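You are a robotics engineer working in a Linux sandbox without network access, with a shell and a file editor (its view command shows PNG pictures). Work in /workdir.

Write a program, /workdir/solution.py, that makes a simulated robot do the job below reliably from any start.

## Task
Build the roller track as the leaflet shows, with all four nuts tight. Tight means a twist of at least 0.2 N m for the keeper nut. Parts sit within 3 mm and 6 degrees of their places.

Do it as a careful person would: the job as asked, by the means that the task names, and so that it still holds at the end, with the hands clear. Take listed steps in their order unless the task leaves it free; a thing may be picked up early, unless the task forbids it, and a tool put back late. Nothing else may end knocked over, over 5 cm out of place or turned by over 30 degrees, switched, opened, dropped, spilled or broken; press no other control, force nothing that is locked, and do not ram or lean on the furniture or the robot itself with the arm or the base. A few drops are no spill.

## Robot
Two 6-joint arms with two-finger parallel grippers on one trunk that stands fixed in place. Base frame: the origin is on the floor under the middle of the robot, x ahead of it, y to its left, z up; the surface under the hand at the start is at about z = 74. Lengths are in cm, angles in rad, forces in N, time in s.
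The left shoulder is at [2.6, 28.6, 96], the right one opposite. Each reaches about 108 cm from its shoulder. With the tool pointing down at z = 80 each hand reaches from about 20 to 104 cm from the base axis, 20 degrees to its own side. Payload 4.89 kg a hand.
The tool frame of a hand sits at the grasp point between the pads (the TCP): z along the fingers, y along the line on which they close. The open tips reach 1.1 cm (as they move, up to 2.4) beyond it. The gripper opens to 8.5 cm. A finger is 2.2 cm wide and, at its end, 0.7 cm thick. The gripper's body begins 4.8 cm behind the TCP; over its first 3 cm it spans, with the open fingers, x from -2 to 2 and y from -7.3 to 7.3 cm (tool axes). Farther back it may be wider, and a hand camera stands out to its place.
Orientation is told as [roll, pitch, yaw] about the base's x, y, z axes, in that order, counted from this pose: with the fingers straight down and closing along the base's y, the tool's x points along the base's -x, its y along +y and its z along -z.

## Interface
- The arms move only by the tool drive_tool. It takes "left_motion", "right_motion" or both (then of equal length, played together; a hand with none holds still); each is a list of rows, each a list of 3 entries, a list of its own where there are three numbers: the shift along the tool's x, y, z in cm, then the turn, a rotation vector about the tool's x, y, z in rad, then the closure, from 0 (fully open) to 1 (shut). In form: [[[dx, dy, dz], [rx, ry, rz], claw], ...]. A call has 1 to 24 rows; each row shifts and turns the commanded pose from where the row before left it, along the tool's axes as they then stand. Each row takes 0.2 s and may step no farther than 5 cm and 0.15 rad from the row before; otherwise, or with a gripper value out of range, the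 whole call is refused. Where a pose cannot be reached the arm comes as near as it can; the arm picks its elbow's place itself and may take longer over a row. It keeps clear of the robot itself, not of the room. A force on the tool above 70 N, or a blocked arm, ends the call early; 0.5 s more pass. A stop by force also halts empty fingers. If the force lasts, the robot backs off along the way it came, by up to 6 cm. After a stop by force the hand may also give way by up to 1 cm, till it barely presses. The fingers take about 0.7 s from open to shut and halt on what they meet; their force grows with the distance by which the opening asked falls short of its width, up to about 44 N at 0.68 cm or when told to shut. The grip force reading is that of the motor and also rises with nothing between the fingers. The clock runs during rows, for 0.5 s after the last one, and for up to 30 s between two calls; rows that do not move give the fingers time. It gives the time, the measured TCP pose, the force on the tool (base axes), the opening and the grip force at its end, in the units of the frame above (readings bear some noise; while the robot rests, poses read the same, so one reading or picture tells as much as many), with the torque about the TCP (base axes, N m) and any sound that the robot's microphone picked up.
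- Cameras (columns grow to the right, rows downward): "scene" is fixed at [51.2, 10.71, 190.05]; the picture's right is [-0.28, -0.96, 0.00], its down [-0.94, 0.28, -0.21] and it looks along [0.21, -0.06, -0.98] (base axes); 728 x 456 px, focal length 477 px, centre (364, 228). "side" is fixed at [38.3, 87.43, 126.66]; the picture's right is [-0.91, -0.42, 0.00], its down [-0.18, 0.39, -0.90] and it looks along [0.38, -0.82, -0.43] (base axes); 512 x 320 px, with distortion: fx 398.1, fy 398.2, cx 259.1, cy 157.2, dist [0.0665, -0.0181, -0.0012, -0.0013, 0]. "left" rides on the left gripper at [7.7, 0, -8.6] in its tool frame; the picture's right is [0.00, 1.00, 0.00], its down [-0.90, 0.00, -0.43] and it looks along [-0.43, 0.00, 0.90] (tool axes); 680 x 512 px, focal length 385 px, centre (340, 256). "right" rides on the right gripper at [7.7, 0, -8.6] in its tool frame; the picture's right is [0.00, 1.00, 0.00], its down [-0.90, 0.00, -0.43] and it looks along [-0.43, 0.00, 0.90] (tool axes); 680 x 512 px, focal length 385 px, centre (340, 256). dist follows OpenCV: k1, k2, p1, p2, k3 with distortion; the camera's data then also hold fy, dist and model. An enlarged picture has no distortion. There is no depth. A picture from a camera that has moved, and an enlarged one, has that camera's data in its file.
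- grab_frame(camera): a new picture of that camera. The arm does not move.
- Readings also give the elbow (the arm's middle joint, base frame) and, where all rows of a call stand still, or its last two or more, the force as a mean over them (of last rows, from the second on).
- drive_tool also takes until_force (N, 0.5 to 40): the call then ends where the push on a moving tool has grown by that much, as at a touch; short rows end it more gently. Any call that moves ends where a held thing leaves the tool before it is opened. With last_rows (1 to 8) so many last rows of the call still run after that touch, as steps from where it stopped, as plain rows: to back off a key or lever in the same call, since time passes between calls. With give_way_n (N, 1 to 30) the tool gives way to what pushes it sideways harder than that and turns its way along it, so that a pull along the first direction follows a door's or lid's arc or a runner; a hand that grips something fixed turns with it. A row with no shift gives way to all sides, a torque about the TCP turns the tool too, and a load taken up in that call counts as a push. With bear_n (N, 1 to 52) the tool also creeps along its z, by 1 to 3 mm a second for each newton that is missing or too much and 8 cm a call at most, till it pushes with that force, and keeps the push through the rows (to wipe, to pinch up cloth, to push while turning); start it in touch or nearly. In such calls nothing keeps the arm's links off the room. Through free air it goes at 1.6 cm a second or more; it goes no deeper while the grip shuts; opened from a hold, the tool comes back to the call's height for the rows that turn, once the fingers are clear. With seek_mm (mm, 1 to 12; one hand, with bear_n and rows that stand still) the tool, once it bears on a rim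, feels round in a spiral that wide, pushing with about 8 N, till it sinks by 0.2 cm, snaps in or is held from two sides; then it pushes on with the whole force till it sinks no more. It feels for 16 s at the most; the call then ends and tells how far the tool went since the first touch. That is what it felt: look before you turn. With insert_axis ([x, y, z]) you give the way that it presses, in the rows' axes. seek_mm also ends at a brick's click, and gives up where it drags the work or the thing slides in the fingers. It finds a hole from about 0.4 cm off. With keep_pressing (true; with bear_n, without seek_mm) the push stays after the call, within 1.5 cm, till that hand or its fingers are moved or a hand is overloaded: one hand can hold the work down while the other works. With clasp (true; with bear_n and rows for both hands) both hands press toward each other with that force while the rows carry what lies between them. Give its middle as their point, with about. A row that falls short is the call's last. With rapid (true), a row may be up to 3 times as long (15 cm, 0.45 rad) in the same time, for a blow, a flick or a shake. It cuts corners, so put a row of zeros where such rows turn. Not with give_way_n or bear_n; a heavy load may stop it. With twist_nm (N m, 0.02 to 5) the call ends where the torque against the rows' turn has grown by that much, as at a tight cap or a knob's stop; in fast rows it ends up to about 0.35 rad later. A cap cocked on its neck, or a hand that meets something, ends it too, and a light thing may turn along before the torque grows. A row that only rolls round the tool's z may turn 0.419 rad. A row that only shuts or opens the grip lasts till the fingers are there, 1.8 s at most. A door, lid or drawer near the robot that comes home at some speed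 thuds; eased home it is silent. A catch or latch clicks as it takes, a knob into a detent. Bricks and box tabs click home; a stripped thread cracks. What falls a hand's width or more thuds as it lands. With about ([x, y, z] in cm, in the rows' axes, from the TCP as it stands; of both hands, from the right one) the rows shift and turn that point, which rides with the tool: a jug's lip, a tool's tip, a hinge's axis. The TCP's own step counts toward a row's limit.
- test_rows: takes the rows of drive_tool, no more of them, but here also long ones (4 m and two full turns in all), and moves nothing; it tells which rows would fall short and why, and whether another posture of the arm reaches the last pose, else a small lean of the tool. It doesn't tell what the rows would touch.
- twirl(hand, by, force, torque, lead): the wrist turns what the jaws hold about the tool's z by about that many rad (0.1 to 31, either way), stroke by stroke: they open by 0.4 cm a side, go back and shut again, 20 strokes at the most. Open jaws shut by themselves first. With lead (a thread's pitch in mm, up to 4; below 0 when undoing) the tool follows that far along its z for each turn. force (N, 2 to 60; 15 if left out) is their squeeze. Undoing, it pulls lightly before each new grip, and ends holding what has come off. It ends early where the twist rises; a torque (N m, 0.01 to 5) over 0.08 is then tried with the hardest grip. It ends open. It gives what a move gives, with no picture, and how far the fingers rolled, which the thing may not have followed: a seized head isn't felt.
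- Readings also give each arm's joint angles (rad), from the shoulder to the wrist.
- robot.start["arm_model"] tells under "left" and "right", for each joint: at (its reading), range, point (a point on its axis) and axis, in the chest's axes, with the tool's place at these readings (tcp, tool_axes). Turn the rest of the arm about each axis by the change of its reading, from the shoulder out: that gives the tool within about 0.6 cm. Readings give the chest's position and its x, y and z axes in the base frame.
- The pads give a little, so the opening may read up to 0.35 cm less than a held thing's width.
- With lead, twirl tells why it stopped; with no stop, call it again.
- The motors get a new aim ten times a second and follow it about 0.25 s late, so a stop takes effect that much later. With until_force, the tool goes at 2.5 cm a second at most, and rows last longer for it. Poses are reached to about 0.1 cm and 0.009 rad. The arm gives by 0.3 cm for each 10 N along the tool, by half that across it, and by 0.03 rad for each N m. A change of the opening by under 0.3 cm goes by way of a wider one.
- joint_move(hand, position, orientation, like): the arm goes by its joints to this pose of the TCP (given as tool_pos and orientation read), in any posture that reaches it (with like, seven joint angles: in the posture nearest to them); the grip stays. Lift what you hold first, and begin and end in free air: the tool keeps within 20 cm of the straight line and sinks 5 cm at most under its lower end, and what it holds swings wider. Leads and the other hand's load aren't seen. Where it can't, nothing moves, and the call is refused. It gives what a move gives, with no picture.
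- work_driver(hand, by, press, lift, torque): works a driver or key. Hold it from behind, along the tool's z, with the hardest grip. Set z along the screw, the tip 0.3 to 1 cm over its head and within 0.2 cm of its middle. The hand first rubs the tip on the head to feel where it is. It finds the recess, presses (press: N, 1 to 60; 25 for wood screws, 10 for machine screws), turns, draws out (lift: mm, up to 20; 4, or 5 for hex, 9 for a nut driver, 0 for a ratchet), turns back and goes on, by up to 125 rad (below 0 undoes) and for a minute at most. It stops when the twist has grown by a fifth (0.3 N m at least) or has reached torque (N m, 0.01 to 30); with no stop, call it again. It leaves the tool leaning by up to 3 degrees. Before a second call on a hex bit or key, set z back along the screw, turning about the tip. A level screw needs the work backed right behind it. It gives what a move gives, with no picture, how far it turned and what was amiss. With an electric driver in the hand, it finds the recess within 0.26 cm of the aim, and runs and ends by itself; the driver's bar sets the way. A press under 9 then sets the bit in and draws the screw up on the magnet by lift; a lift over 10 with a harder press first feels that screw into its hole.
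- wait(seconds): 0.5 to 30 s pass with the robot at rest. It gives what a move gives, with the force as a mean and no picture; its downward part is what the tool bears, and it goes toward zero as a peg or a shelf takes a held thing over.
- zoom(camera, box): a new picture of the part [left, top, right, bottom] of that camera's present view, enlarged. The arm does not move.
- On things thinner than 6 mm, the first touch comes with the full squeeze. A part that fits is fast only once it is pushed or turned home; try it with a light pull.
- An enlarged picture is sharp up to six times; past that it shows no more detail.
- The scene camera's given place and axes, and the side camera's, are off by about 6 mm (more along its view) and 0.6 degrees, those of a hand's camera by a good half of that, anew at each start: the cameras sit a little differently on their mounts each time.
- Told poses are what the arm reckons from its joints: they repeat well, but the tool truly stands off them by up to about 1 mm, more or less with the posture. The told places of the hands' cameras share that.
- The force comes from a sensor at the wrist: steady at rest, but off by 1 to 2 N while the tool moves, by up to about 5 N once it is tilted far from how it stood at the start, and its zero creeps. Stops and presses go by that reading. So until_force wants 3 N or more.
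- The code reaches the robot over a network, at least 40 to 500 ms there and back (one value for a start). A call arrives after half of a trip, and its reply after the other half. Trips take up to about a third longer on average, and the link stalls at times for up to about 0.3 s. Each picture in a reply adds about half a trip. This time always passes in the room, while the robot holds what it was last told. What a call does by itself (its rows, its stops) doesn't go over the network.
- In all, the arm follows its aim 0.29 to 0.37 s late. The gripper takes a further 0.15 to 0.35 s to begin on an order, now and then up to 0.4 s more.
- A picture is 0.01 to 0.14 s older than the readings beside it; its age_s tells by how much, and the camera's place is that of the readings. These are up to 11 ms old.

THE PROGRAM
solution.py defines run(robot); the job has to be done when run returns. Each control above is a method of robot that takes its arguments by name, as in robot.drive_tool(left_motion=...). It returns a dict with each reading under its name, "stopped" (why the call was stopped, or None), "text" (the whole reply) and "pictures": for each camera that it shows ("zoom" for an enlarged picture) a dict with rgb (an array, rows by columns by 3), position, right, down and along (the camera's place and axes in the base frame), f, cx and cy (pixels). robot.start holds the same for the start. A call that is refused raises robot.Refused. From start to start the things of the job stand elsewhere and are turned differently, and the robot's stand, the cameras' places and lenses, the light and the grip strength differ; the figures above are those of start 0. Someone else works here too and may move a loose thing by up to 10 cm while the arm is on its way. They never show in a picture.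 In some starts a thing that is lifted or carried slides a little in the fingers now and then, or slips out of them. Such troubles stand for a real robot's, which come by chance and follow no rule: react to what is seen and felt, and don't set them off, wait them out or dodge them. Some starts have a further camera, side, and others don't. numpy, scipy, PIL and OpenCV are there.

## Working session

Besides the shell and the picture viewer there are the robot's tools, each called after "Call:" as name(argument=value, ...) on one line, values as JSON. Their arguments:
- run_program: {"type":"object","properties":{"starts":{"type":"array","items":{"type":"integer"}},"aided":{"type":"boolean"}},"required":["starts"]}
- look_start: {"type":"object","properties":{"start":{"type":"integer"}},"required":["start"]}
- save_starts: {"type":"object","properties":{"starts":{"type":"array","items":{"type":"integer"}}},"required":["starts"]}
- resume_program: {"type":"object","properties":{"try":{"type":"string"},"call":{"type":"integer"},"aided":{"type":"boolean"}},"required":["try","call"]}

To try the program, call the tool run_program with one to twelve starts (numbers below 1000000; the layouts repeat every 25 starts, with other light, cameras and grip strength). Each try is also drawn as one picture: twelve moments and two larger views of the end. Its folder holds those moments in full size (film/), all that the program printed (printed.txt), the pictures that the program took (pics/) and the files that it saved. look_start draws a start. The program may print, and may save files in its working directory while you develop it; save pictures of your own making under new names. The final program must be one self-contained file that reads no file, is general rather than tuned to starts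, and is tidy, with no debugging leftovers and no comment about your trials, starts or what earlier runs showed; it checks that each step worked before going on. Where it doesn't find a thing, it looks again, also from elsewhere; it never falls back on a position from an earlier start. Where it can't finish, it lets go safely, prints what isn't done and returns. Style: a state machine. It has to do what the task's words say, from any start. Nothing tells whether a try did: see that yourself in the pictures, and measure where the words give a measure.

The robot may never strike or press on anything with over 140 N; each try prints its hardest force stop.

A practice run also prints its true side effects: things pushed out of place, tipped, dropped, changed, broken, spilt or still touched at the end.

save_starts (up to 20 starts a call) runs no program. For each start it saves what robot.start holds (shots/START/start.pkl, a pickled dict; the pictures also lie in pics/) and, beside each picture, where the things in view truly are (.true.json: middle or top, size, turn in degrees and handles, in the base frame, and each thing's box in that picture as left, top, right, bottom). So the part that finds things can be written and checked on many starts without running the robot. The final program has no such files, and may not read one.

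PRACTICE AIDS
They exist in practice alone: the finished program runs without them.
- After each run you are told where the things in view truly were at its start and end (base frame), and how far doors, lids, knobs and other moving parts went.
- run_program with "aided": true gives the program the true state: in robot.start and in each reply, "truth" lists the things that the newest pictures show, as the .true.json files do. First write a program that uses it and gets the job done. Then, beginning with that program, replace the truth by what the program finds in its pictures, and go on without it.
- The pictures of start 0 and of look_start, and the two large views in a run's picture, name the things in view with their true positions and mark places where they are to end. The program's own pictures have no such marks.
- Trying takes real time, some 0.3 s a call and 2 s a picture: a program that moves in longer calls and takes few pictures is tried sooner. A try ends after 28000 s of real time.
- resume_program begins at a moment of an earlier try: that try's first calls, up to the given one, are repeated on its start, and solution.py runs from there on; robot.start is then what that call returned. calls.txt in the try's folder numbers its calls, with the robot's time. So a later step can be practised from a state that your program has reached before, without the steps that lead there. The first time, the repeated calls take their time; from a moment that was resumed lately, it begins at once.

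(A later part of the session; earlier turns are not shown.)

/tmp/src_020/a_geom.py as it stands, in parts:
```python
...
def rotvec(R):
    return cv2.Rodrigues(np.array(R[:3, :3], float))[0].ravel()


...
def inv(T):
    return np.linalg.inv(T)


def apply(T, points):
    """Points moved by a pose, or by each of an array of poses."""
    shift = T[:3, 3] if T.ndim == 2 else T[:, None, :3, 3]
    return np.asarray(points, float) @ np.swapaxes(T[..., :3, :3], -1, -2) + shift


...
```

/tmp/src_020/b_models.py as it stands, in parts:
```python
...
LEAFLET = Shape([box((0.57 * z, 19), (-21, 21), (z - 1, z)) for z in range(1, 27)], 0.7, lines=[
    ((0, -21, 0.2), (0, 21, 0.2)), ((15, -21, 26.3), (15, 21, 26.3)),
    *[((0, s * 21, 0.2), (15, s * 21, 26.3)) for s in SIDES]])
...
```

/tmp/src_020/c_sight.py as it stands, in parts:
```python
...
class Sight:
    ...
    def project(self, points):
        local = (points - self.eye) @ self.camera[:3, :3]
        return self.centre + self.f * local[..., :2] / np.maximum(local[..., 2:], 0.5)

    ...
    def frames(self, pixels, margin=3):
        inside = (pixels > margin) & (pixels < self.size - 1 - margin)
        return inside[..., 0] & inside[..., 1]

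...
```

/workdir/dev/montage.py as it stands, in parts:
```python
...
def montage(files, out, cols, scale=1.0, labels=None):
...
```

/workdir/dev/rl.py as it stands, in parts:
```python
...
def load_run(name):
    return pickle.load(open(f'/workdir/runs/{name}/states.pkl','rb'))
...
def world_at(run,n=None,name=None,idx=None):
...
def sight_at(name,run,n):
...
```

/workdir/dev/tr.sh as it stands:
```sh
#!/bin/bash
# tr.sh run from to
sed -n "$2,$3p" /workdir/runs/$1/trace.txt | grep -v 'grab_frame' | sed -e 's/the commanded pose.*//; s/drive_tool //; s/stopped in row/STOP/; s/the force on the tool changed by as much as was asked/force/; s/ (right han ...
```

```bash
cd /workdir; n=$(grep -n "^\*.*fingers' way" runs/020_start221/trace.txt | head -1 | cut -d: -f1); sed -n "$((n-10)),$((n+75))p" runs/020_start221/trace.txt | grep -v "grab_frame\|    seat\|rows [0-9]* claw 0.0 " | cut -c1-330
```

```text
* 1388 guide roller in place
[361] choose
[361] approach guide roller [105.4, 16.9, 76.0] -> 0 left cost 5.2 w 2.8 room 3 tilt 30/30 hold [-0.81, 0.22, 1.45]
  #362 drive_tool l rows 5 claw 0.45 {} t=1390.7 pos [104.52, 17.11, 86.06] F [0.8, -0.7, -1.0] M [0.02, 0.01, 0.02] op 4.77  
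    recognise guide roller True [105.4, 16.98, 75.96] moved [0.059, 0.0] merit 0.91
[363] grip
  #364 drive_tool l rows 6 claw 0.45 {'until_force': 5.0} t=1393.2 pos [104.59, 17.1, 84.7] F [1.0, -0.7, -0.9] M [0.0, 0.05, 0.03] op 4.77 stopped in row 1 (left hand): the force on the tool changed by as much as was asked; the commanded pose now lies on the row's line, as far along as the tool got {'stopped in row 1 (left hand
* 1393 guide roller: something is in the fingers' way
  #365 drive_tool l rows 3 claw 0.45 {} t=1394.7 pos [104.59, 17.09, 87.26] F [1.0, -0.6, -0.8] M [0.02, 0.06, 0.02] op 4.77  
  #366 drive_tool l rows 2 claw 0.45 {} t=1396.0 pos [104.57, 17.08, 87.31] F [1.0, -0.6, -1.4] M [-0.01, 0.0, 0.01] op 4.77  
[366] search
    recognise guide roller True [105.45, 16.96, 75.98] moved [0.05, 0.0] merit 0.93
[372] choose
[372] approach guide roller [105.4, 17.0, 76.0] -> 0 left cost 5.9 w 2.8 room 3 tilt 30/30 hold [-0.87, 0.87, 2.14]
  #373 drive_tool l rows 24 claw 0.45 {} t=1410.0 pos [104.21, 18.25, 85.82] F [0.4, -0.7, -1.1] M [-0.01, -0.01, 0.03] op 4.72  
  #374 drive_tool l rows 3 claw 0.45 {} t=1411.5 pos [104.58, 17.81, 85.26] F [0.3, -0.1, -1.3] M [-0.11, -0.04, -0.01] op 4.72  
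    recognise guide roller True [105.44, 16.95, 75.96] moved [0.018, 0.0] merit 0.98
[375] grip
  #376 drive_tool l rows 6 claw 0.45 {'until_force': 5.0} t=1415.2 pos [104.59, 17.89, 80.98] F [0.6, -0.4, -1.9] M [-0.09, -0.01, -0.01] op 4.72 stopped in row 4 (left hand): the force on the tool changed by as much as was asked; the commanded pose now lies on the row's line, as far along as the tool got {'stopped in row 4 (lef
* 1415 guide roller: something is in the fingers' way
  #377 drive_tool l rows 3 claw 0.45 {} t=1416.7 pos [104.59, 17.82, 83.57] F [1.2, -0.7, -2.0] M [-0.06, 0.04, -0.04] op 4.72  
  #378 drive_tool l rows 5 claw 0.45 {} t=1418.6 pos [104.53, 17.77, 86.23] F [1.0, -0.6, -1.7] M [-0.05, 0.03, -0.03] op 4.72  
[378] search
    recognise guide roller True [105.46, 16.94, 75.97] moved [0.019, 0.0] merit 0.92
[384] choose
[384] approach guide roller [105.5, 16.9, 76.0] -> 0 left cost 6.0 w 2.8 room 3 tilt 30/30 hold [-0.87, 0.87, 2.14]
  #385 drive_tool l rows 4 claw 0.45 {} t=1431.5 pos [104.61, 17.81, 85.26] F [0.4, -1.0, -0.8] M [0.02, 0.0, 0.04] op 4.72  
    recognise guide roller True [105.47, 16.9, 75.98] moved [0.037, 0.0] merit 0.98
[386] grip
  #387 drive_tool l rows 6 claw 0.45 {'until_force': 5.0} t=1435.8 pos [104.59, 17.84, 79.07] F [0.7, 0.0, -1.9] M [-0.11, -0.01, -0.01] op 4.72 stopped in row 6 (left hand): the force on the tool changed by as much as was asked; the commanded pose now lies on the row's line, as far along as the tool got {'stopped in row 6 (left
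* 1436 guide roller: something is in the fingers' way
  #388 drive_tool l rows 3 claw 0.45 {} t=1437.3 pos [104.61, 17.8, 81.64] F [0.5, -0.4, -1.4] M [-0.06, 0.01, -0.01] op 4.72  
  #389 drive_tool l rows 5 claw 0.45 {} t=1439.2 pos [104.55, 17.75, 86.23] F [0.9, -0.3, -1.2] M [-0.06, 0.05, -0.03] op 4.72  
[389] search
    recognise guide roller True [105.41, 16.95, 76.0] moved [0.076, 0.0] merit 0.96
[395] choose
[395] approach guide roller [105.4, 16.9, 76.0] -> 0 left cost 6.5 w 2.8 room 3 tilt 30/30 hold [-1.24, -0.0, 2.14]
  #396 drive_tool l rows 8 claw 0.45 {} t=1451.2 pos [104.13, 16.95, 85.25] F [1.4, -0.4, -0.6] M [0.02, 0.11, 0.04] op 4.72  
    recognise guide roller True [105.44, 16.96, 75.97] moved [0.046, 0.0] merit 0.91
[397] grip
  #398 drive_tool l rows 6 claw 0.45 {'until_force': 5.0} t=1455.5 pos [104.23, 16.93, 78.19] F [0.4, -0.2, 1.0] M [0.0, 0.07, 0.04] op 4.72  
    home_in [-0.028, 0.028, -0.078] -> [-0.028, 0.028, -0.078] [0.0016, 0.0034, 0.0003]
  #399 drive_tool l rows 1 claw 1.0 {} t=1457.8 pos [104.23, 16.91, 78.06] F [1.3, -0.9, -1.1] M [0.07, 0.07, 0.06] op 2.79  
[399] carry
  #400 drive_tool l rows 12 claw 1.0 {} t=1461.1 pos [80.78, 17.41, 87.91] F [0.7, -0.7, -1.6] M [-0.01, 0.02, 0.02] op 2.79  
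[400] line_up
    held guide roller 0.85 shift [-0.067, 0.005, -0.178] turn [0.0, -0.009, -0.002]
  #402 drive_tool l rows 2 claw 1.0 {'until_force': 5.0} t=1463.3 pos [80.88, 17.4, 86.66] F [0.2, -0.4, -1.9] M [-0.06, -0.06, 0.03] op 2.79  
    held guide roller 0.81 shift [0.023, -0.004, -0.046] turn [0.0, -0.005, -0.002]
  #404 drive_tool l rows 1 claw 1.0 {'until_force': 5.0} t=1465.2 pos [80.95, 17.33, 86.56] F [0.2, -0.3, -1.5] M [-0.07, -0.04, 0.02] op 2.79  
  #405 drive_tool l rows 1 claw 1.0 {'until_force': 5.0} t=1466.4 pos [80.84, 17.26, 86.45] F [0.8, -0.3, -1.5] M [-0.06, 0.04, 0.0] op 2.79  
  #406 drive_tool l rows 1 claw 1.0 {'until_force': 5.0} t=1467.5 pos [80.94, 17.31, 86.46] F [0.7, -0.2, -1.2] M [-0.05, 0.05, -0.01] op 2.79  
    home_in [0.03, -0.1, -0.154] -> [-0.03, -0.01, 0.046] [0.0, -0.0042, -0.0009]
[406] insert
  #407 drive_tool l rows 10 claw 1.0 {'until_force': 5.0} t=1468.9 pos [80.89, 17.32, 86.06] F [0.4, -0.4, -2.1] M [-0.07, -0.02, 0.01] op 2.79 stopped in row 3 (left hand): the force on the tool changed by as much as was asked; the commanded pose now lies on the row's line, as far along as the tool got {'stopped in row 3 (left 
  #408 drive_tool l rows 9 claw 1.0 {'until_force': 5.0} t=1471.9 pos [80.82, 17.35, 82.09] F [0.5, -0.6, -1.1] M [-0.05, -0.03, 0.0] op 2.79 stopped in row 9 (left hand): the force on the tool changed by as much as was asked; the commanded pose now lies on the row's line, as far along as the tool got {'stopped in row 9 (left ha
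  #409 drive_tool l rows 1 claw 1.0 {} t=1473.0 pos [80.82, 17.35, 82.09] F [0.7, -0.9, -1.0] M [0.01, 0.01, 0.01] op 2.79  
    inserted, left 0.13
[409] confirm
  #410 drive_tool l rows 1 claw 0.6 {} t=1474.5 pos [80.91, 17.35, 82.03] F [1.1, -0.7, -1.5] M [-0.02, 0.06, -0.01] op 3.36  
```

View /workdir/runs/020_start221/film.png

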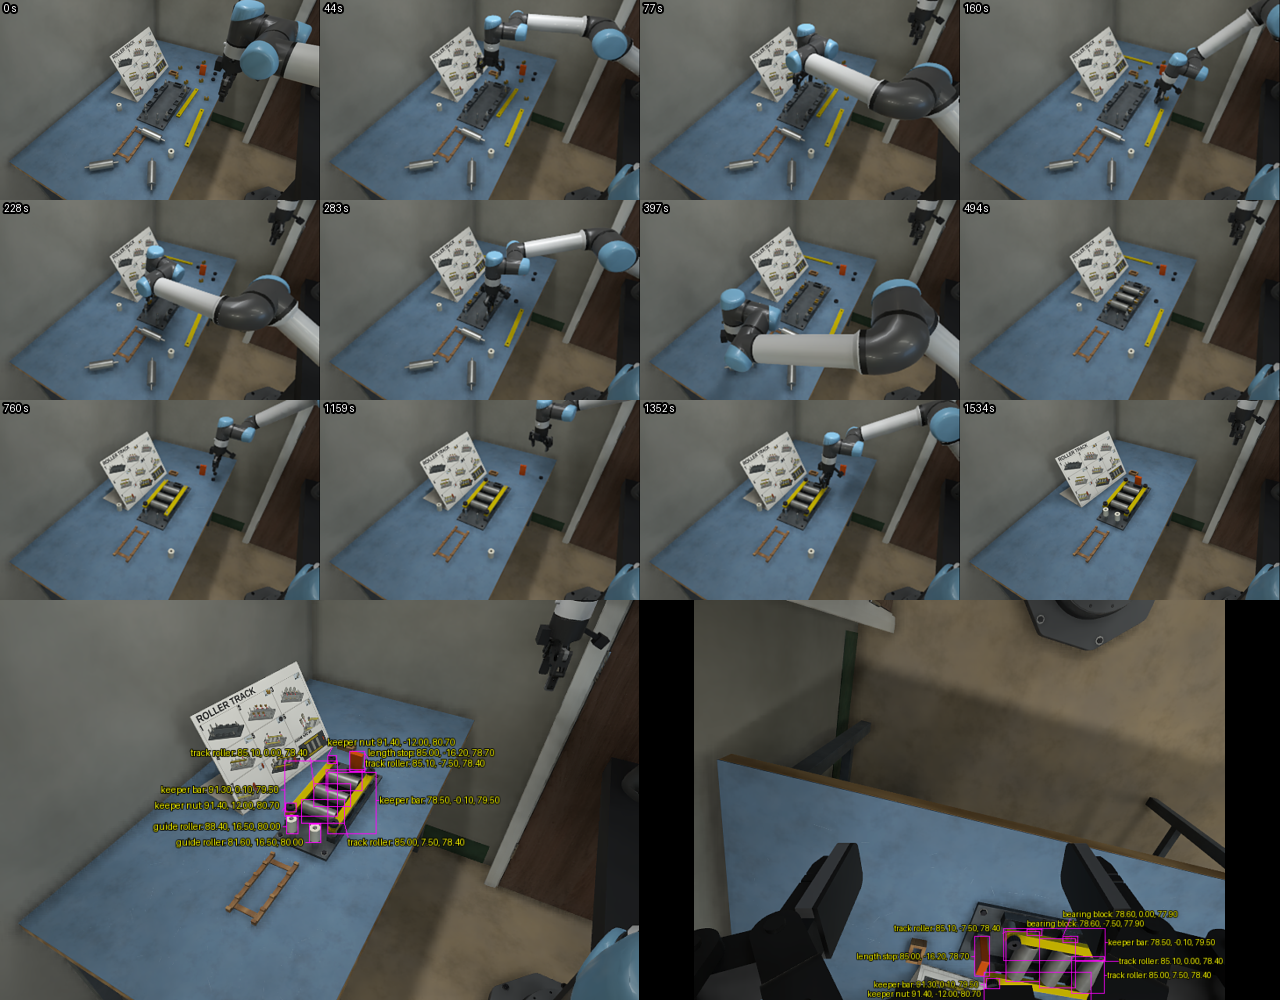

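```bash
cd /workdir/dev; ls ../runs/020_start221/film; cat > l1.py <<'EOF'
from rl import *
name='020_start221'
run=load_run(name); S=run['states']
ims=[];labs=[]
for n in (363,371,375,386,397,401):
    try:
        s=sight_at(name,run,n)
    except Exception as e:
        print(n,e); continue
    i=[k for k,(m,nm,d) in enumerate(S) if m<=n][-1]
    w,arms,d=world_at(run,idx=i)
    im=Image.fromarray(s.rgb); dr=ImageDraw.Draw(im)
    P=apply(w.leaflet,LEAFLET.points); uv=s.project(P)
    uv=uv[0] if isinstance(uv,tuple) else uv
    for u,v in uv[:,:2]: dr.ellipse((u-1,v-1,u+1,v+1),fill='red')
    ims.append(im); labs.append(str(n))
print((inv(w.plate)@w.leaflet).round(2), w.plate[:3,3])
montage(ims,'m1.png',3,1,labs)
EOF
sed -n 1,60p rl.py; grep -n "def project" -A8 ../src/c_sight.py; grep -n "def find_leaflet" -A32 ../src/g_spot.py; OPENBLAS_NUM_THREADS=1 timeout 100 python l1.py
```

```text
00_0s.png
01_44s.png
02_77s.png
03_160s.png
04_228s.png
05_283s.png
06_397s.png
07_494s.png
08_760s.png
09_1159s.png
10_1352s.png
11_1534s.png
from lib import *
def load_run(name):
    return pickle.load(open(f'/workdir/runs/{name}/states.pkl','rb'))
class J: pass
def world_at(run,n=None,name=None,idx=None):
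    if idx is None:
        idx=[i for i,(k,nm,d) in enumerate(run['states']) if (n is None or k==n) and (name is None or nm==name)][-1]
    d=run['states'][idx][2]
    w=World(); w.plate,w.leaflet=d['plate'],d['leaflet']
    for nm,T,seat,f in d['parts']:
        p=Part(KIND[nm],T); p.seat=seat; p.failures=f; w.parts.append(p)
    r=dict(run['start']); arms=[Arm(None,r,'right'),Arm(None,r,'left')]
    for a,v in zip(arms,d['arms']): _,a.mount,a.tint,a.home,a.keep_off,a.claw=v
    return w,arms,d
def sight_at(name,run,n):
    e=[l for l in run['looks'] if l[0]==n][0]
    _,side,tool,mount,tint,op,f,c=e
    grabs=sorted(k for k in run['truths'])
    files=sorted((f for f in glob.glob(f'/workdir/runs/{name}/pics/*.png') if not os.path.basename(f).startswith('000')),key=lambda f:int(os.path.basename(f).split('_')[0]))
    fn=files[grabs.index(n)+len(files)-len(grabs)]; assert side in fn
    a=FakeArm(side); a.tool=tool; a.mount=mount; a.tint=tint
    s=Sight(dict(rgb=np.array(Image.open(fn).convert('RGB')),f=f,cx=c[0]+.5,cy=c[1]+.5),tool@mount,[(hand_shape(round(op,1)),tool)],a); s.n=n
    return s
39:    def project(self, points):
40-        local = (points - self.eye) @ self.camera[:3, :3]
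41-        return self.centre + self.f * local[..., :2] / np.maximum(local[..., 2:], 0.5)
42-
43-    def scale(self, point):
44-        """Pixels per cm at a point."""
45-        return self.f / max((point - self.eye) @ self.camera[:3, 2], 3.0)
46-
47-    def onto(self, pixels, height):Traceback (most recent call last):
  File "/workdir/dev/l1.py", line 12, in <module>
    im=Image.fromarray(s.rgb); dr=ImageDraw.Draw(im)
                                  ^^^^^^^^^
NameError: name 'ImageDraw' is not defined
```

```bash
cd /workdir/dev; sed -i '1a from PIL import ImageDraw' l1.py; grep -n "def find_leaflet" -A28 ../src/*.py; OPENBLAS_NUM_THREADS=1 timeout 100 python l1.py
```

```text
../src/d_find.py:63:def find_leaflet(sights, plate):
../src/d_find.py-64-    """The pose of the leaflet's stand behind the plate: white just inside its border, and not outside."""
../src/d_find.py-65-    middle = np.array([7.5, 0, 13.2])
../src/d_find.py-66-    inner, outer = (middle + (LEAFLET.points - middle) * k for k in (0.95, 1.06))
../src/d_find.py-67-    shifts = np.array([(x, y, 0) for x in np.arange(8, 28, 0.7) for y in np.arange(-20, 20, 0.7)]) @ plate[:3, :3].T
../src/d_find.py-68-    turned = [plate @ turn(yaw * Z) for yaw in np.radians(np.arange(-24, 25, 3))]
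../src/d_find.py-69-    sights = [sight for sight in sights if sight.frames(sight.project(apply(plate, middle + 15 * X + grid(15, 5)))).any()]
../src/d_find.py-70-    scores = np.zeros((len(turned), len(shifts)))
../src/d_find.py-71-    for sight in sights:
../src/d_find.py-72-        warm, _, bright = tints(sight)
../src/d_find.py-73-        white = ramp(warm, 0.2, 0.35) * ramp(bright, 0.0, 0.3)
../src/d_find.py-74-        for row, T in zip(scores, turned):
../src/d_find.py-75-            a, b = (sight.project(apply(T, border[::3]) + shifts[:, None]) for border in (inner, outer))
../src/d_find.py-76-            row += ((sample(white, a) - sample(white, b)) * sight.frames(a) * sight.frames(b)).sum(1)
../src/d_find.py-77-    i, j = np.unravel_index(scores.argmax(), scores.shape)
../src/d_find.py-78-    return fit(LEAFLET, shifted(turned[i], shifts[j]), sights, (1, 1, 1e-3, 1e-4, 1e-4, 0.05), 0.8)
../src/d_find.py-79-
../src/d_find.py-80-
../src/d_find.py-81-def find_fingers(sight):
../src/d_find.py-82-    """The camera's place on its hand, roughly, from where the open fingers show."""
../src/d_find.py-83-    right, down, along = sight.camera[:3, :3].T
../src/d_find.py-84-    tries = [lock_on(FINGER_EDGES, shifted(sight.tool, depth * along), [sight.bare()], grid(0.9, 0.08, right, down))
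../src/d_find.py-85-             for depth in np.arange(-1.2, 1.3, 0.15)]
../src/d_find.py-86-    return inv(best(tries)[1]) @ sight.camera
../src/d_find.py-87-
../src/d_find.py-88-
../src/d_find.py-89-def calibrate(sights, plate, others):
../src/d_find.py-90-    """Fits the plate's pose and the cameras' places on the hands to all the pictures at once.
../src/d_find.py-91-
371 list index out of range
[[  1.    -0.02  -0.    15.07]
 [  0.02   1.    -0.   -13.49]
 [  0.     0.     1.     0.  ]
 [  0.     0.     0.     1.  ]] [85.012  0.004 73.964]
```

View /workdir/dev/m1.png

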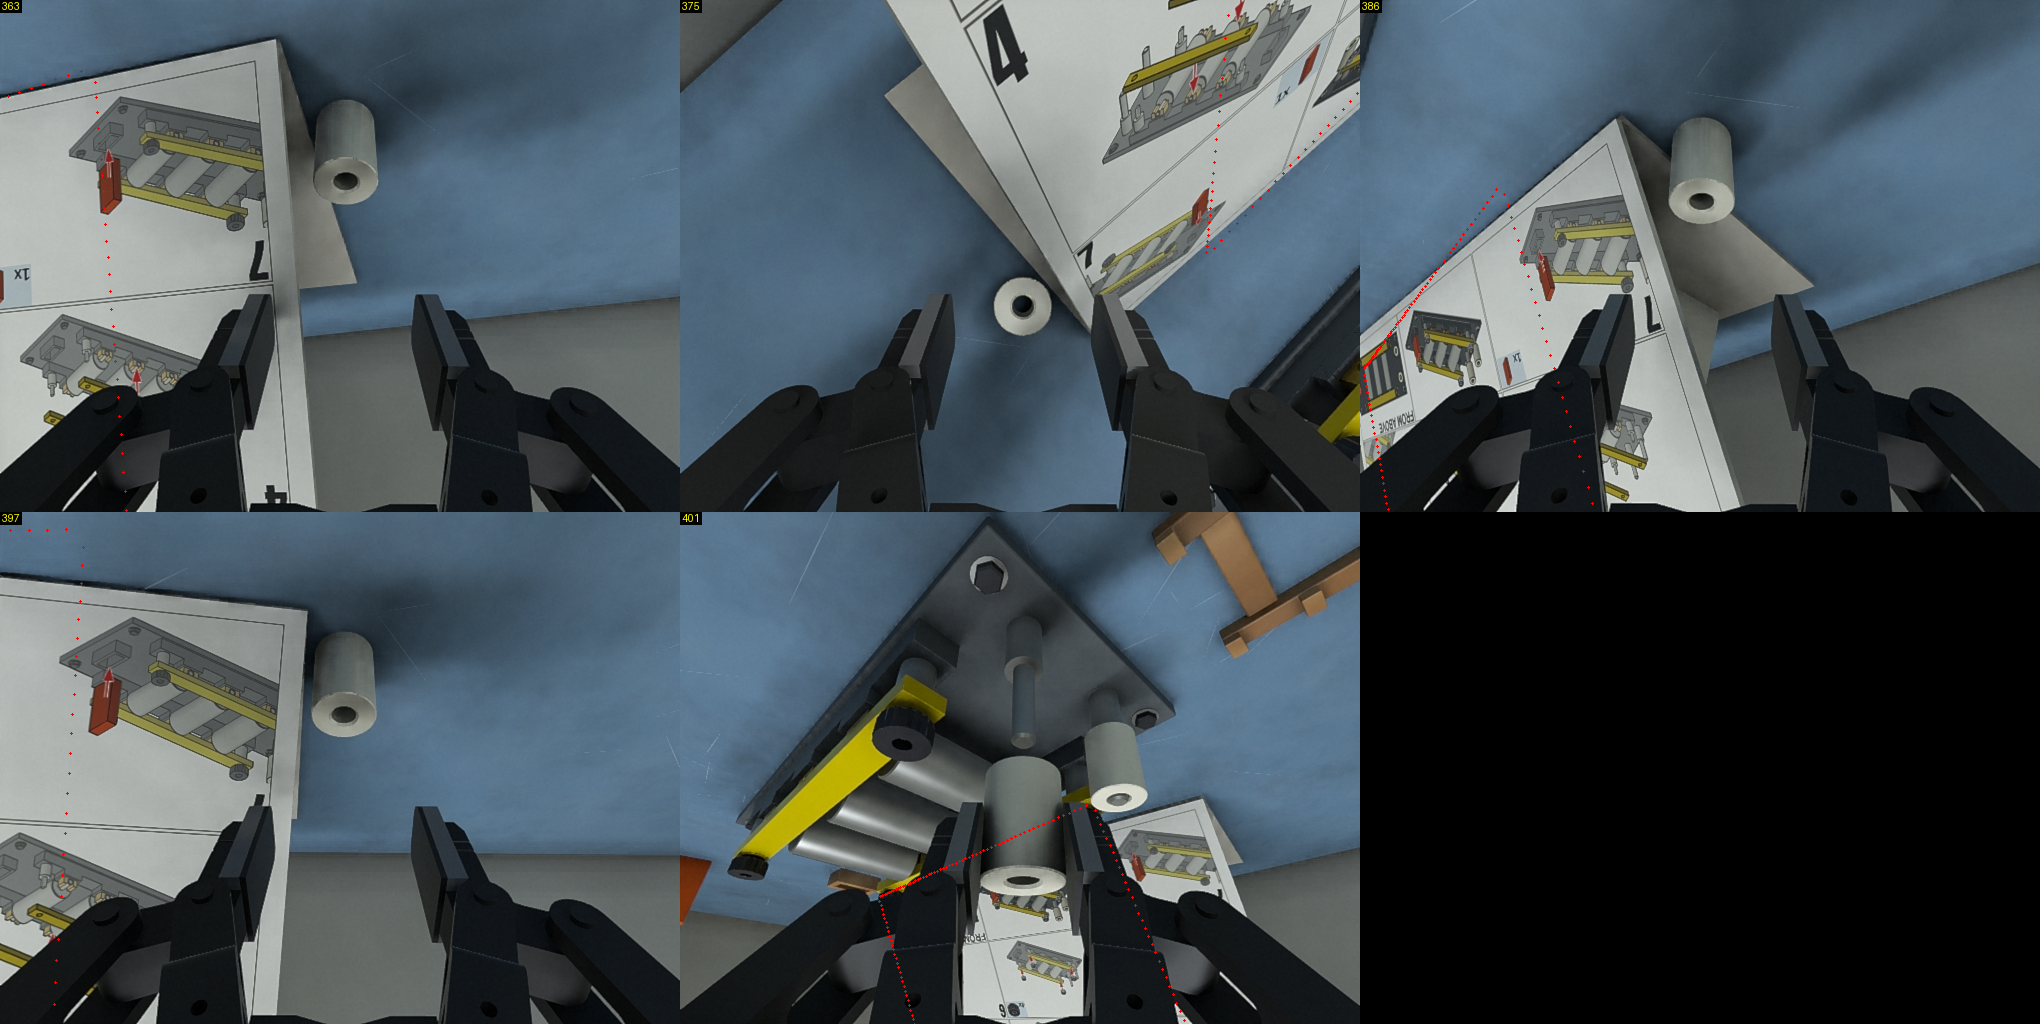

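```bash
cd /workdir/dev; cat > l2.py <<'EOF'
from rl import *
res=collections.defaultdict(list)
for f in sorted(glob.glob('/workdir/runs/0[12]*/states.pkl')):
    name=f.split('/')[-2]
    try: run=load_run(name)
    except Exception as e: continue
    S=run['states']
    if not S or S[0][1]!='locate': continue
    out=[]
    for key in ('close_in','survey','choose'):
        d=[d for n,nm,d in S if nm==key]
        if d:
            d=d[0]; L=inv(d['plate'])@d['leaflet']; out.append(f"{L[0,3]:5.1f},{L[1,3]:5.1f},{np.degrees(rotvec(L)[2]):3.0f}")
    res[int(name.split('start')[1])%25].append(name.ljust(13)+' | '.join(out))
for k in sorted(res):
    print(k); 
    for r in res[k]: print('   ',r)
EOF
OPENBLAS_NUM_THREADS=1 timeout 500 python l2.py
```

```text
0
    010_start50   21.8,  0.1,  1 |  22.0,  0.2,  0
    011_start75   22.2,  0.1,  1 |  21.9,  0.2,  1
    013_start75   22.2,  0.1,  1 |  21.9,  0.1,  1
    015_start100  21.9,  0.1,  1 |  21.9,  0.2,  1
    017_start150  22.0,  0.4,  1 |  22.0,  0.4,  1 |  22.0,  0.4,  1
    020_start225  21.7,  0.1,  0 |  21.7,  0.1,  0 |  21.9,  0.0,  0
1
    010_start51   22.1,  0.0,  4 |  22.3,  0.2,  4
    015_start101  22.0,  0.2,  4 |  22.2,  0.2,  4
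    020_start226  22.3,  0.3,  4 |  22.3,  0.3,  4 |  22.2,  0.2,  3
2
    010_start52   19.8,  7.9, -1 |  19.5,  8.1, -0
    011_start77   19.5,  8.2, -0 |  19.5,  8.4,  0
    012_start2    19.5,  8.1, -0
    015_start102  19.3,  8.3,  0 |  19.4,  8.3,  0
    020_start227  19.5,  8.3, -0 |  19.5,  8.3, -0 |  19.4,  8.3,  0
3
    016_start128  18.0, -8.7, -1 |  18.0, -8.6, -1
    017_start153  17.9, -9.1, -1 |  17.9, -9.1, -1 |  18.0, -9.2, -1
    020_start228  18.1, -8.8, -0 |  18.1, -8.8, -0 |  18.0, -8.8, -1
4
    010_start54   13.7, -4.9,  2 |  11.6, -2.5,  4
    011_start79   12.2, -2.7,  3 |  11.6, -2.5,  4
    012_start4    11.9, -2.8,  3
    015_start104  11.8, -2.6,  4 |  11.7, -2.4,  4
    020_start229  11.7, -3.1,  5 |  11.7, -3.1,  5 |  11.6, -2.5,  4
5
    010_start55   19.1,-12.4,  9 |  19.2,-12.5,  9
    015_start105  18.7,-11.5, 10 |  19.0,-11.4,  9
6
    010_start56   21.9, -4.5, -0 |  22.2, -5.0, -0
    016_start131  22.1, -4.7,  1 |  22.2, -4.7,  1
    017_start156  22.2, -5.1, -0 |  22.2, -5.1, -0 |  22.2, -5.0,  0
    018_start206  22.1, -4.7,  0 |  22.1, -4.7,  0 |  22.2, -4.7,  0
7
    010_start57   20.4, -8.8, -0 |  20.5, -8.9, -1
    011_start82   20.6, -9.4, -1 |  20.5, -9.2, -1
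    015_start107  20.5, -8.8, -1 |  20.5, -8.8, -1
8
    011_start58   18.7, 12.4,-15 |  18.7, 12.4,-15
    015_start108  18.4, 12.5,-15 |  18.6, 12.4,-15
    018_start208  18.4, 12.4,-15 |  18.4, 12.4,-15 |  18.5, 12.4,-15
9
    016_start134  21.8,  2.6, -8 |  20.7,  3.7, -4
    017_start159  20.8,  3.8, -4 |  20.8,  3.8, -4 |  20.8,  3.7, -4
10
    016_start135  20.9, -1.6,  5 |  21.0, -1.7,  5
    017_start160  20.8, -1.1,  5 |  20.8, -1.1,  5 |  21.0, -1.4,  5
11
    011_start61   18.5, -0.3, -4 |  18.6, -0.4, -4
    015_start111  18.5, -0.1, -4 |  18.6, -0.2, -4
12
    015_start112  20.3, -5.9,  7 |  20.3, -5.9,  7
13
    016_start138  21.1, 12.3, -4 |  21.0, 12.2, -4
14
    010_start64   17.7,  8.2, -8 |  17.7,  8.2, -8
    011_start89   17.6,  8.1, -8 |  17.7,  8.0, -8
    016_start139  17.7,  7.5, -9 |  17.7,  8.1, -8
    017_start164  17.8,  7.9, -9 |  17.8,  7.9, -9 |  17.7,  8.1, -8
15
    016_start140  19.8,  8.4, -9 |  19.8,  8.4, -9
    018_start215  19.8,  8.2, -9 |  19.8,  8.2, -9 |  19.9,  8.4, -9
16
    015_start116  19.4,  5.8, 12 |  19.5,  5.9, 12
    018_start216  19.1,  6.7, 12 |  19.1,  6.7, 12 |  19.3,  6.7, 12
17
    010_start67   19.8,  5.3,  0 |  19.8,  5.5,  1
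    011_start92   19.8,  5.5,  0 |  19.7,  5.7,  1
    013_start92   19.8,  5.5,  0 |  19.8,  5.6,  1
    016_start142  19.7,  5.7,  0 |  19.7,  5.6,  1
    017_start167  19.9,  5.8,  1 |  19.9,  5.8,  1 |  19.7,  5.8,  1
    018_start217  19.7,  5.7,  1 |  19.7,  5.7,  1 |  19.7,  5.7,  1
18
    011_start93   20.9, -7.9,  0 |  20.9, -7.9,  0
19
    010_start69   20.9,  2.4, -5 |  20.9,  2.4, -5
    011_start94   21.1,  1.6, -6 |  20.9,  2.1, -5
    017_start169  20.9,  2.4, -5 |  20.9,  2.4, -5 |  20.9,  2.4, -5
20
    018_start20   22.8,  6.5,  1 |  22.8,  6.5,  1 |  22.8,  6.6,  1
    020_start220  22.7,  6.7,  1 |  22.7,  6.7,  1 |  22.8,  6.6,  1
21
    018_start21   15.3,-14.1,  0 |  15.3,-14.1,  0 |  15.1,-13.5,  1
    020_start221  15.2,-13.8,  1 |  15.2,-13.8,  1 |  15.1,-13.5,  1
22
    018_start22   20.9, 11.8, -7 |  20.9, 11.8, -7 |  21.0, 11.8, -7
    020_start222  21.2, 11.5, -8 |  21.2, 11.5, -8 |  21.0, 11.6, -7
23
    018_start23   18.8,  3.6, -3 |  18.8,  3.6, -3 |  18.8,  3.7, -2
    020_start223  18.9,  3.4, -3 |  18.9,  3.4, -3 |  18.8,  3.7, -2
24
    018_start24   20.0,  8.4,  5 |  20.0,  8.4,  5 |  20.0,  8.5,  5
    020_start224  20.0,  8.4,  5 |  20.0,  8.4,  5 |  20.1,  8.5,  5
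```

```bash
cd /workdir/dev; cat > l3.py <<'EOF'
from rl import *
from PIL import ImageDraw
name=sys.argv[1]
run=load_run(name); S=run['states']
ims=[];labs=[]
w,arms,d=world_at(run,idx=[k for k,(m,nm,d) in enumerate(S) if nm=='choose'][0])
lo,hi,cnt=int(sys.argv[2]),int(sys.argv[3]),int(sys.argv[4])
cands=[]
for l in run['looks']:
    n=l[0]
    if not lo<=n<=hi: continue
    s=sight_at(name,run,n)
    P=apply(w.leaflet,LEAFLET.points); uv=s.project(P)
    ok=s.frames(uv)&(((P-s.eye)@s.camera[:3,2])>1)
    side=ok&(abs(LEAFLET.points[:,1])>20.9)
    if side.sum()<8: continue
    im=Image.fromarray(s.rgb); dr=ImageDraw.Draw(im)
    for u,v in uv[ok]: dr.ellipse((u-1.5,v-1.5,u+1.5,v+1.5),fill='red')
    cands.append((im.resize((510,384)),str(n)))
idx=np.unique(np.linspace(0,len(cands)-1,cnt).astype(int))
montage([cands[i][0] for i in idx],'m1.png',4,1,[cands[i][1] for i in idx])
EOF
OPENBLAS_NUM_THREADS=1 timeout 200 python l3.py 020_start221 0 362 12
```

```text
(no output)
```

View /workdir/dev/m1.png

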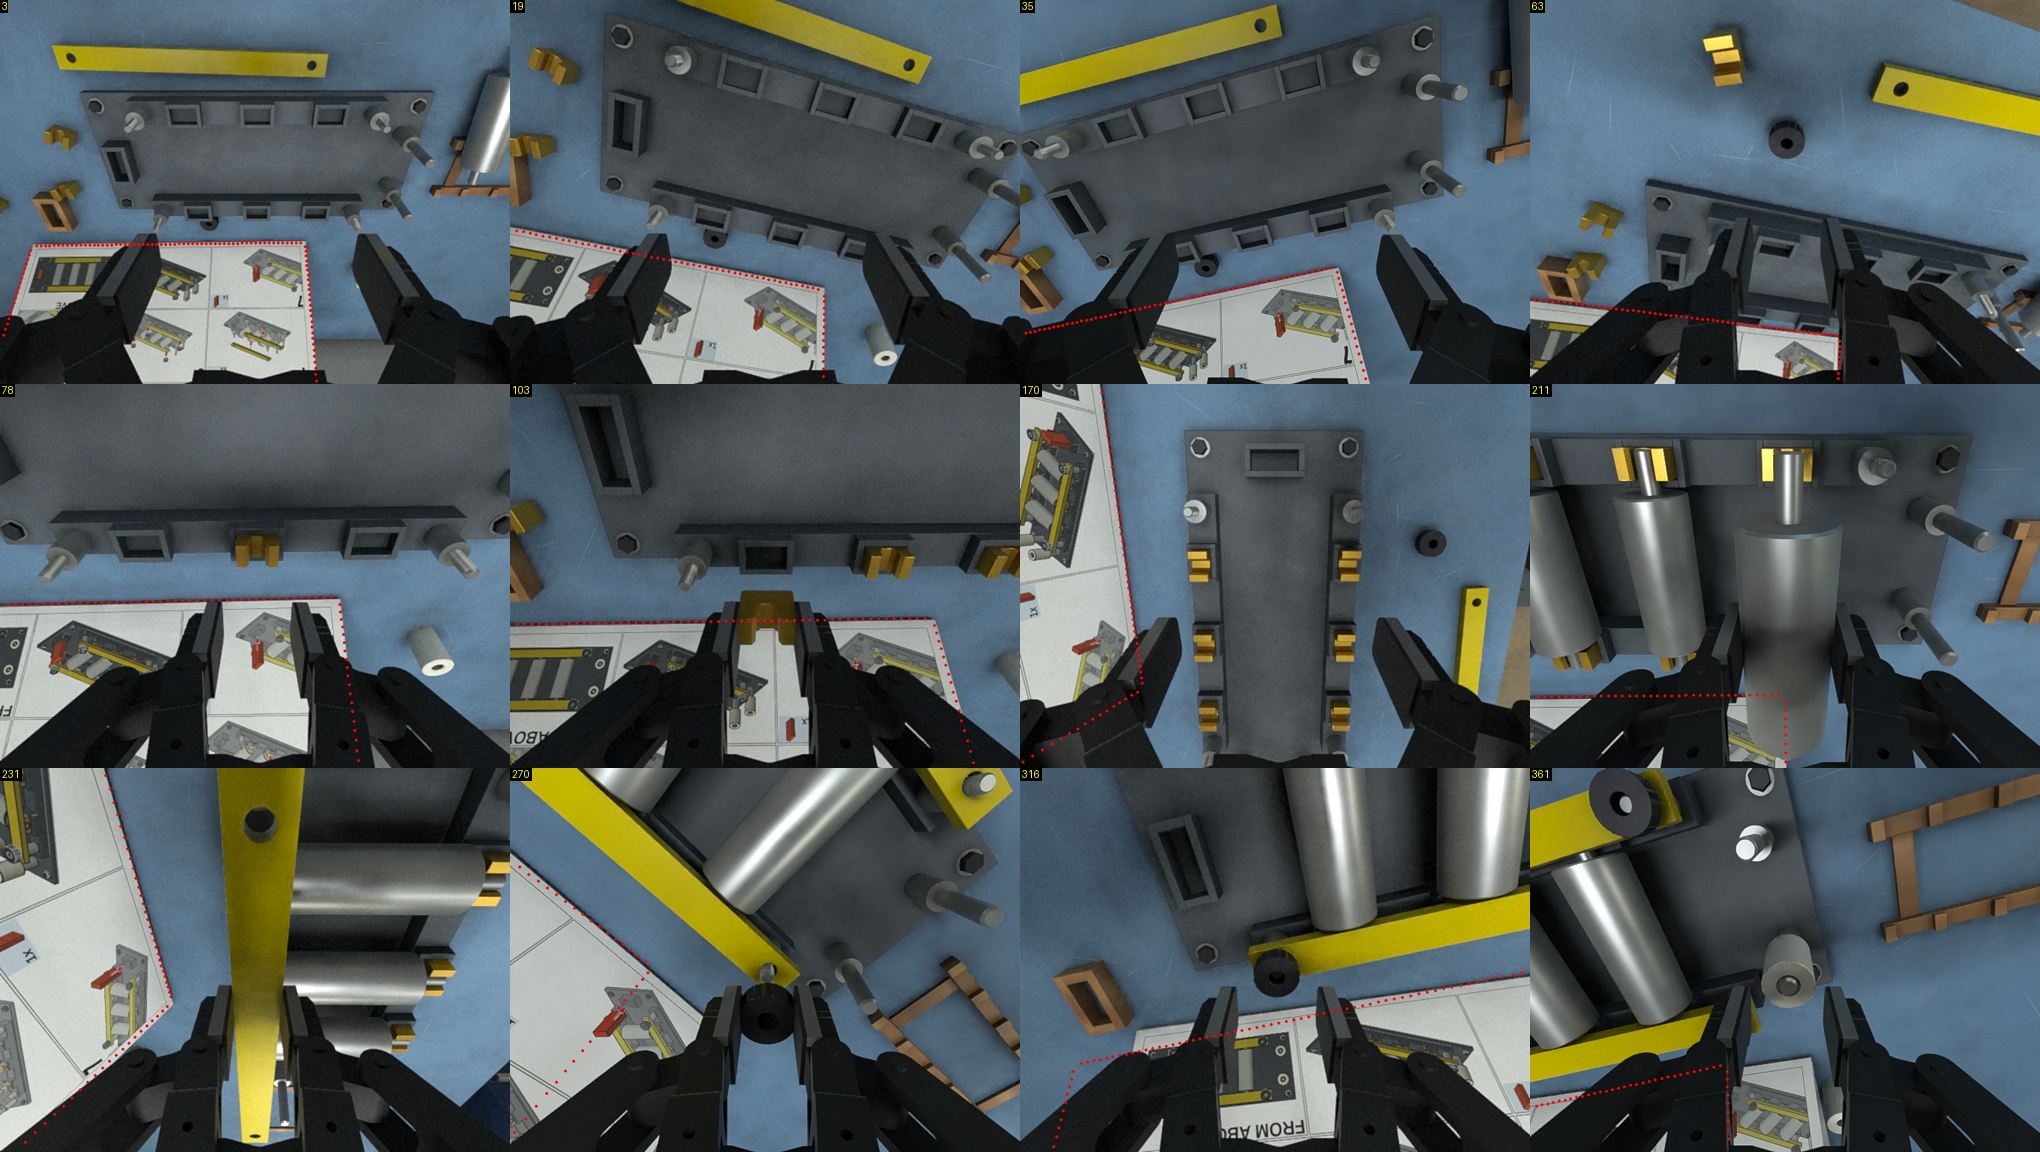

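```bash
cd /workdir/dev; ./tr.sh 020_start221 226 270 200 | grep -v "home_in"; OPENBLAS_NUM_THREADS=1 timeout 200 python l3.py 020_start221 231 270 12
```

```text
  #126 r r3 c1.0 UF t=290.2 pos [78.62, 7.48, 81.14] F [0.5, 0.0, -0.5] op 2.6 STOP 3: force; 
  #127 r r1 c1.0 t=291.3 pos [78.62, 7.48, 81.11] F [0.4, 0.0, -1.0] op 2.6  
  #128 r r2 c1.0 {'bear_n': 10, 'seek_mm': 4, 'insert_axis': [0.01, -0.0, 1.0]} t=303.9 pos [78.58, 7.44, 80.29] F [1.3, 0.8, 1.0] op 2.6 STOP 2: it sank and bears again, or is held from two sides; 
  #129 r r1 c1.0 t=305.0 pos [78.58, 7.44, 80.29] F [1.1, 0.8, 0.5] op 2.6  
    inserted, left 0.06
[129] confirm
  #130 r r1 c0.62 t=306.7 pos [78.58, 7.44, 80.29] F [0.8, 0.4, -0.3] op 3.19  
  #131 r r3 c0.62 t=308.2 pos [78.61, 7.43, 82.7] F [1.0, 0.0, -0.4] op 3.19  
  #132 r r5 c0.62 t=310.1 pos [78.62, 7.45, 86.08] F [0.9, 0.4, -0.1] op 3.19  
    seat bearing block 2 0.88 [-0.05, -0.05, -0.0]
* 310 bearing block in place
[133] choose
[133] approach bearing block [79.9, -50.4, 75.0] -> 1 right cost 2.8 w 1.6 room 3 tilt 8/8 hold [-0.0, -0.34, 2.56]
  #134 r r15 c0.59 t=315.4 pos [80.07, -50.17, 86.04] F [1.0, -0.6, -0.6] op 3.49  
    recognise bearing block True [79.9, -50.39, 75.06] moved [0.03, 0.004] merit 0.86
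[135] grip
  #136 r r6 c0.59 UF t=320.2 pos [80.07, -50.0, 77.67] F [0.2, -0.1, -0.4] op 3.49  
  #137 r r1 c0.59 UF t=321.3 pos [80.11, -50.07, 77.67] F [0.7, -0.3, 0.1] op 3.49  
  #138 r r1 c1.0 t=323.0 pos [80.12, -50.07, 77.67] F [0.7, -0.1, -0.1] op 1.6  
[138] carry
  #139 r r17 c1.0 t=327.4 pos [78.56, 0.4, 82.9] F [0.5, -0.4, -1.3] op 1.6  
[139] line_up
    held bearing block 0.82 shift [-0.025, -0.021, -0.002] turn [0.003, 0.002, 0.006]
  #141 r r2 c1.0 UF t=329.4 pos [78.62, 0.33, 81.79] F [0.9, 0.2, -0.4] op 1.6  
    held bearing block 0.83 shift [-0.001, 0.001, 0.0] turn [-0.0, 0.001, -0.006]
  #143 r r1 c1.0 UF t=331.2 pos [78.62, 0.33, 81.8] F [0.9, -0.1, -0.7] op 1.6  
  #144 r r1 c1.0 UF t=332.3 pos [78.57, 0.42, 81.86] F [0.8, 0.0, -1.0] op 1.6  
  #145 r r1 c1.0 UF t=333.4 pos [78.65, 0.3, 81.86] F [0.8, -0.3, -0.3] op 1.6  
[145] insert
  #146 r r4 c1.0 UF t=335.4 pos [78.59, 0.33, 80.49] F [0.9, -0.6, 1.5] op 1.6 STOP 4: force; 
  #147 r r1 c1.0 t=336.4 pos [78.59, 0.33, 80.5] F [0.9, -0.4, 0.8] op 1.6  
    inserted, left 0.02
[147] confirm
  #148 r r1 c0.74 t=338.0 pos [78.59, 0.33, 80.49] F [0.6, -0.3, 0.6] op 2.25  
  #149 r r3 c0.74 t=339.5 pos [78.61, 0.31, 82.98] F [0.4, 0.0, -0.8] op 2.25  
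  #150 r r5 c0.74 t=341.4 pos [78.6, 0.31, 86.27] F [0.6, -0.5, -0.2] op 2.25  
    seat bearing block 1 0.81 [-0.02, 0.0, 0.0]
* 341 bearing block in place
```

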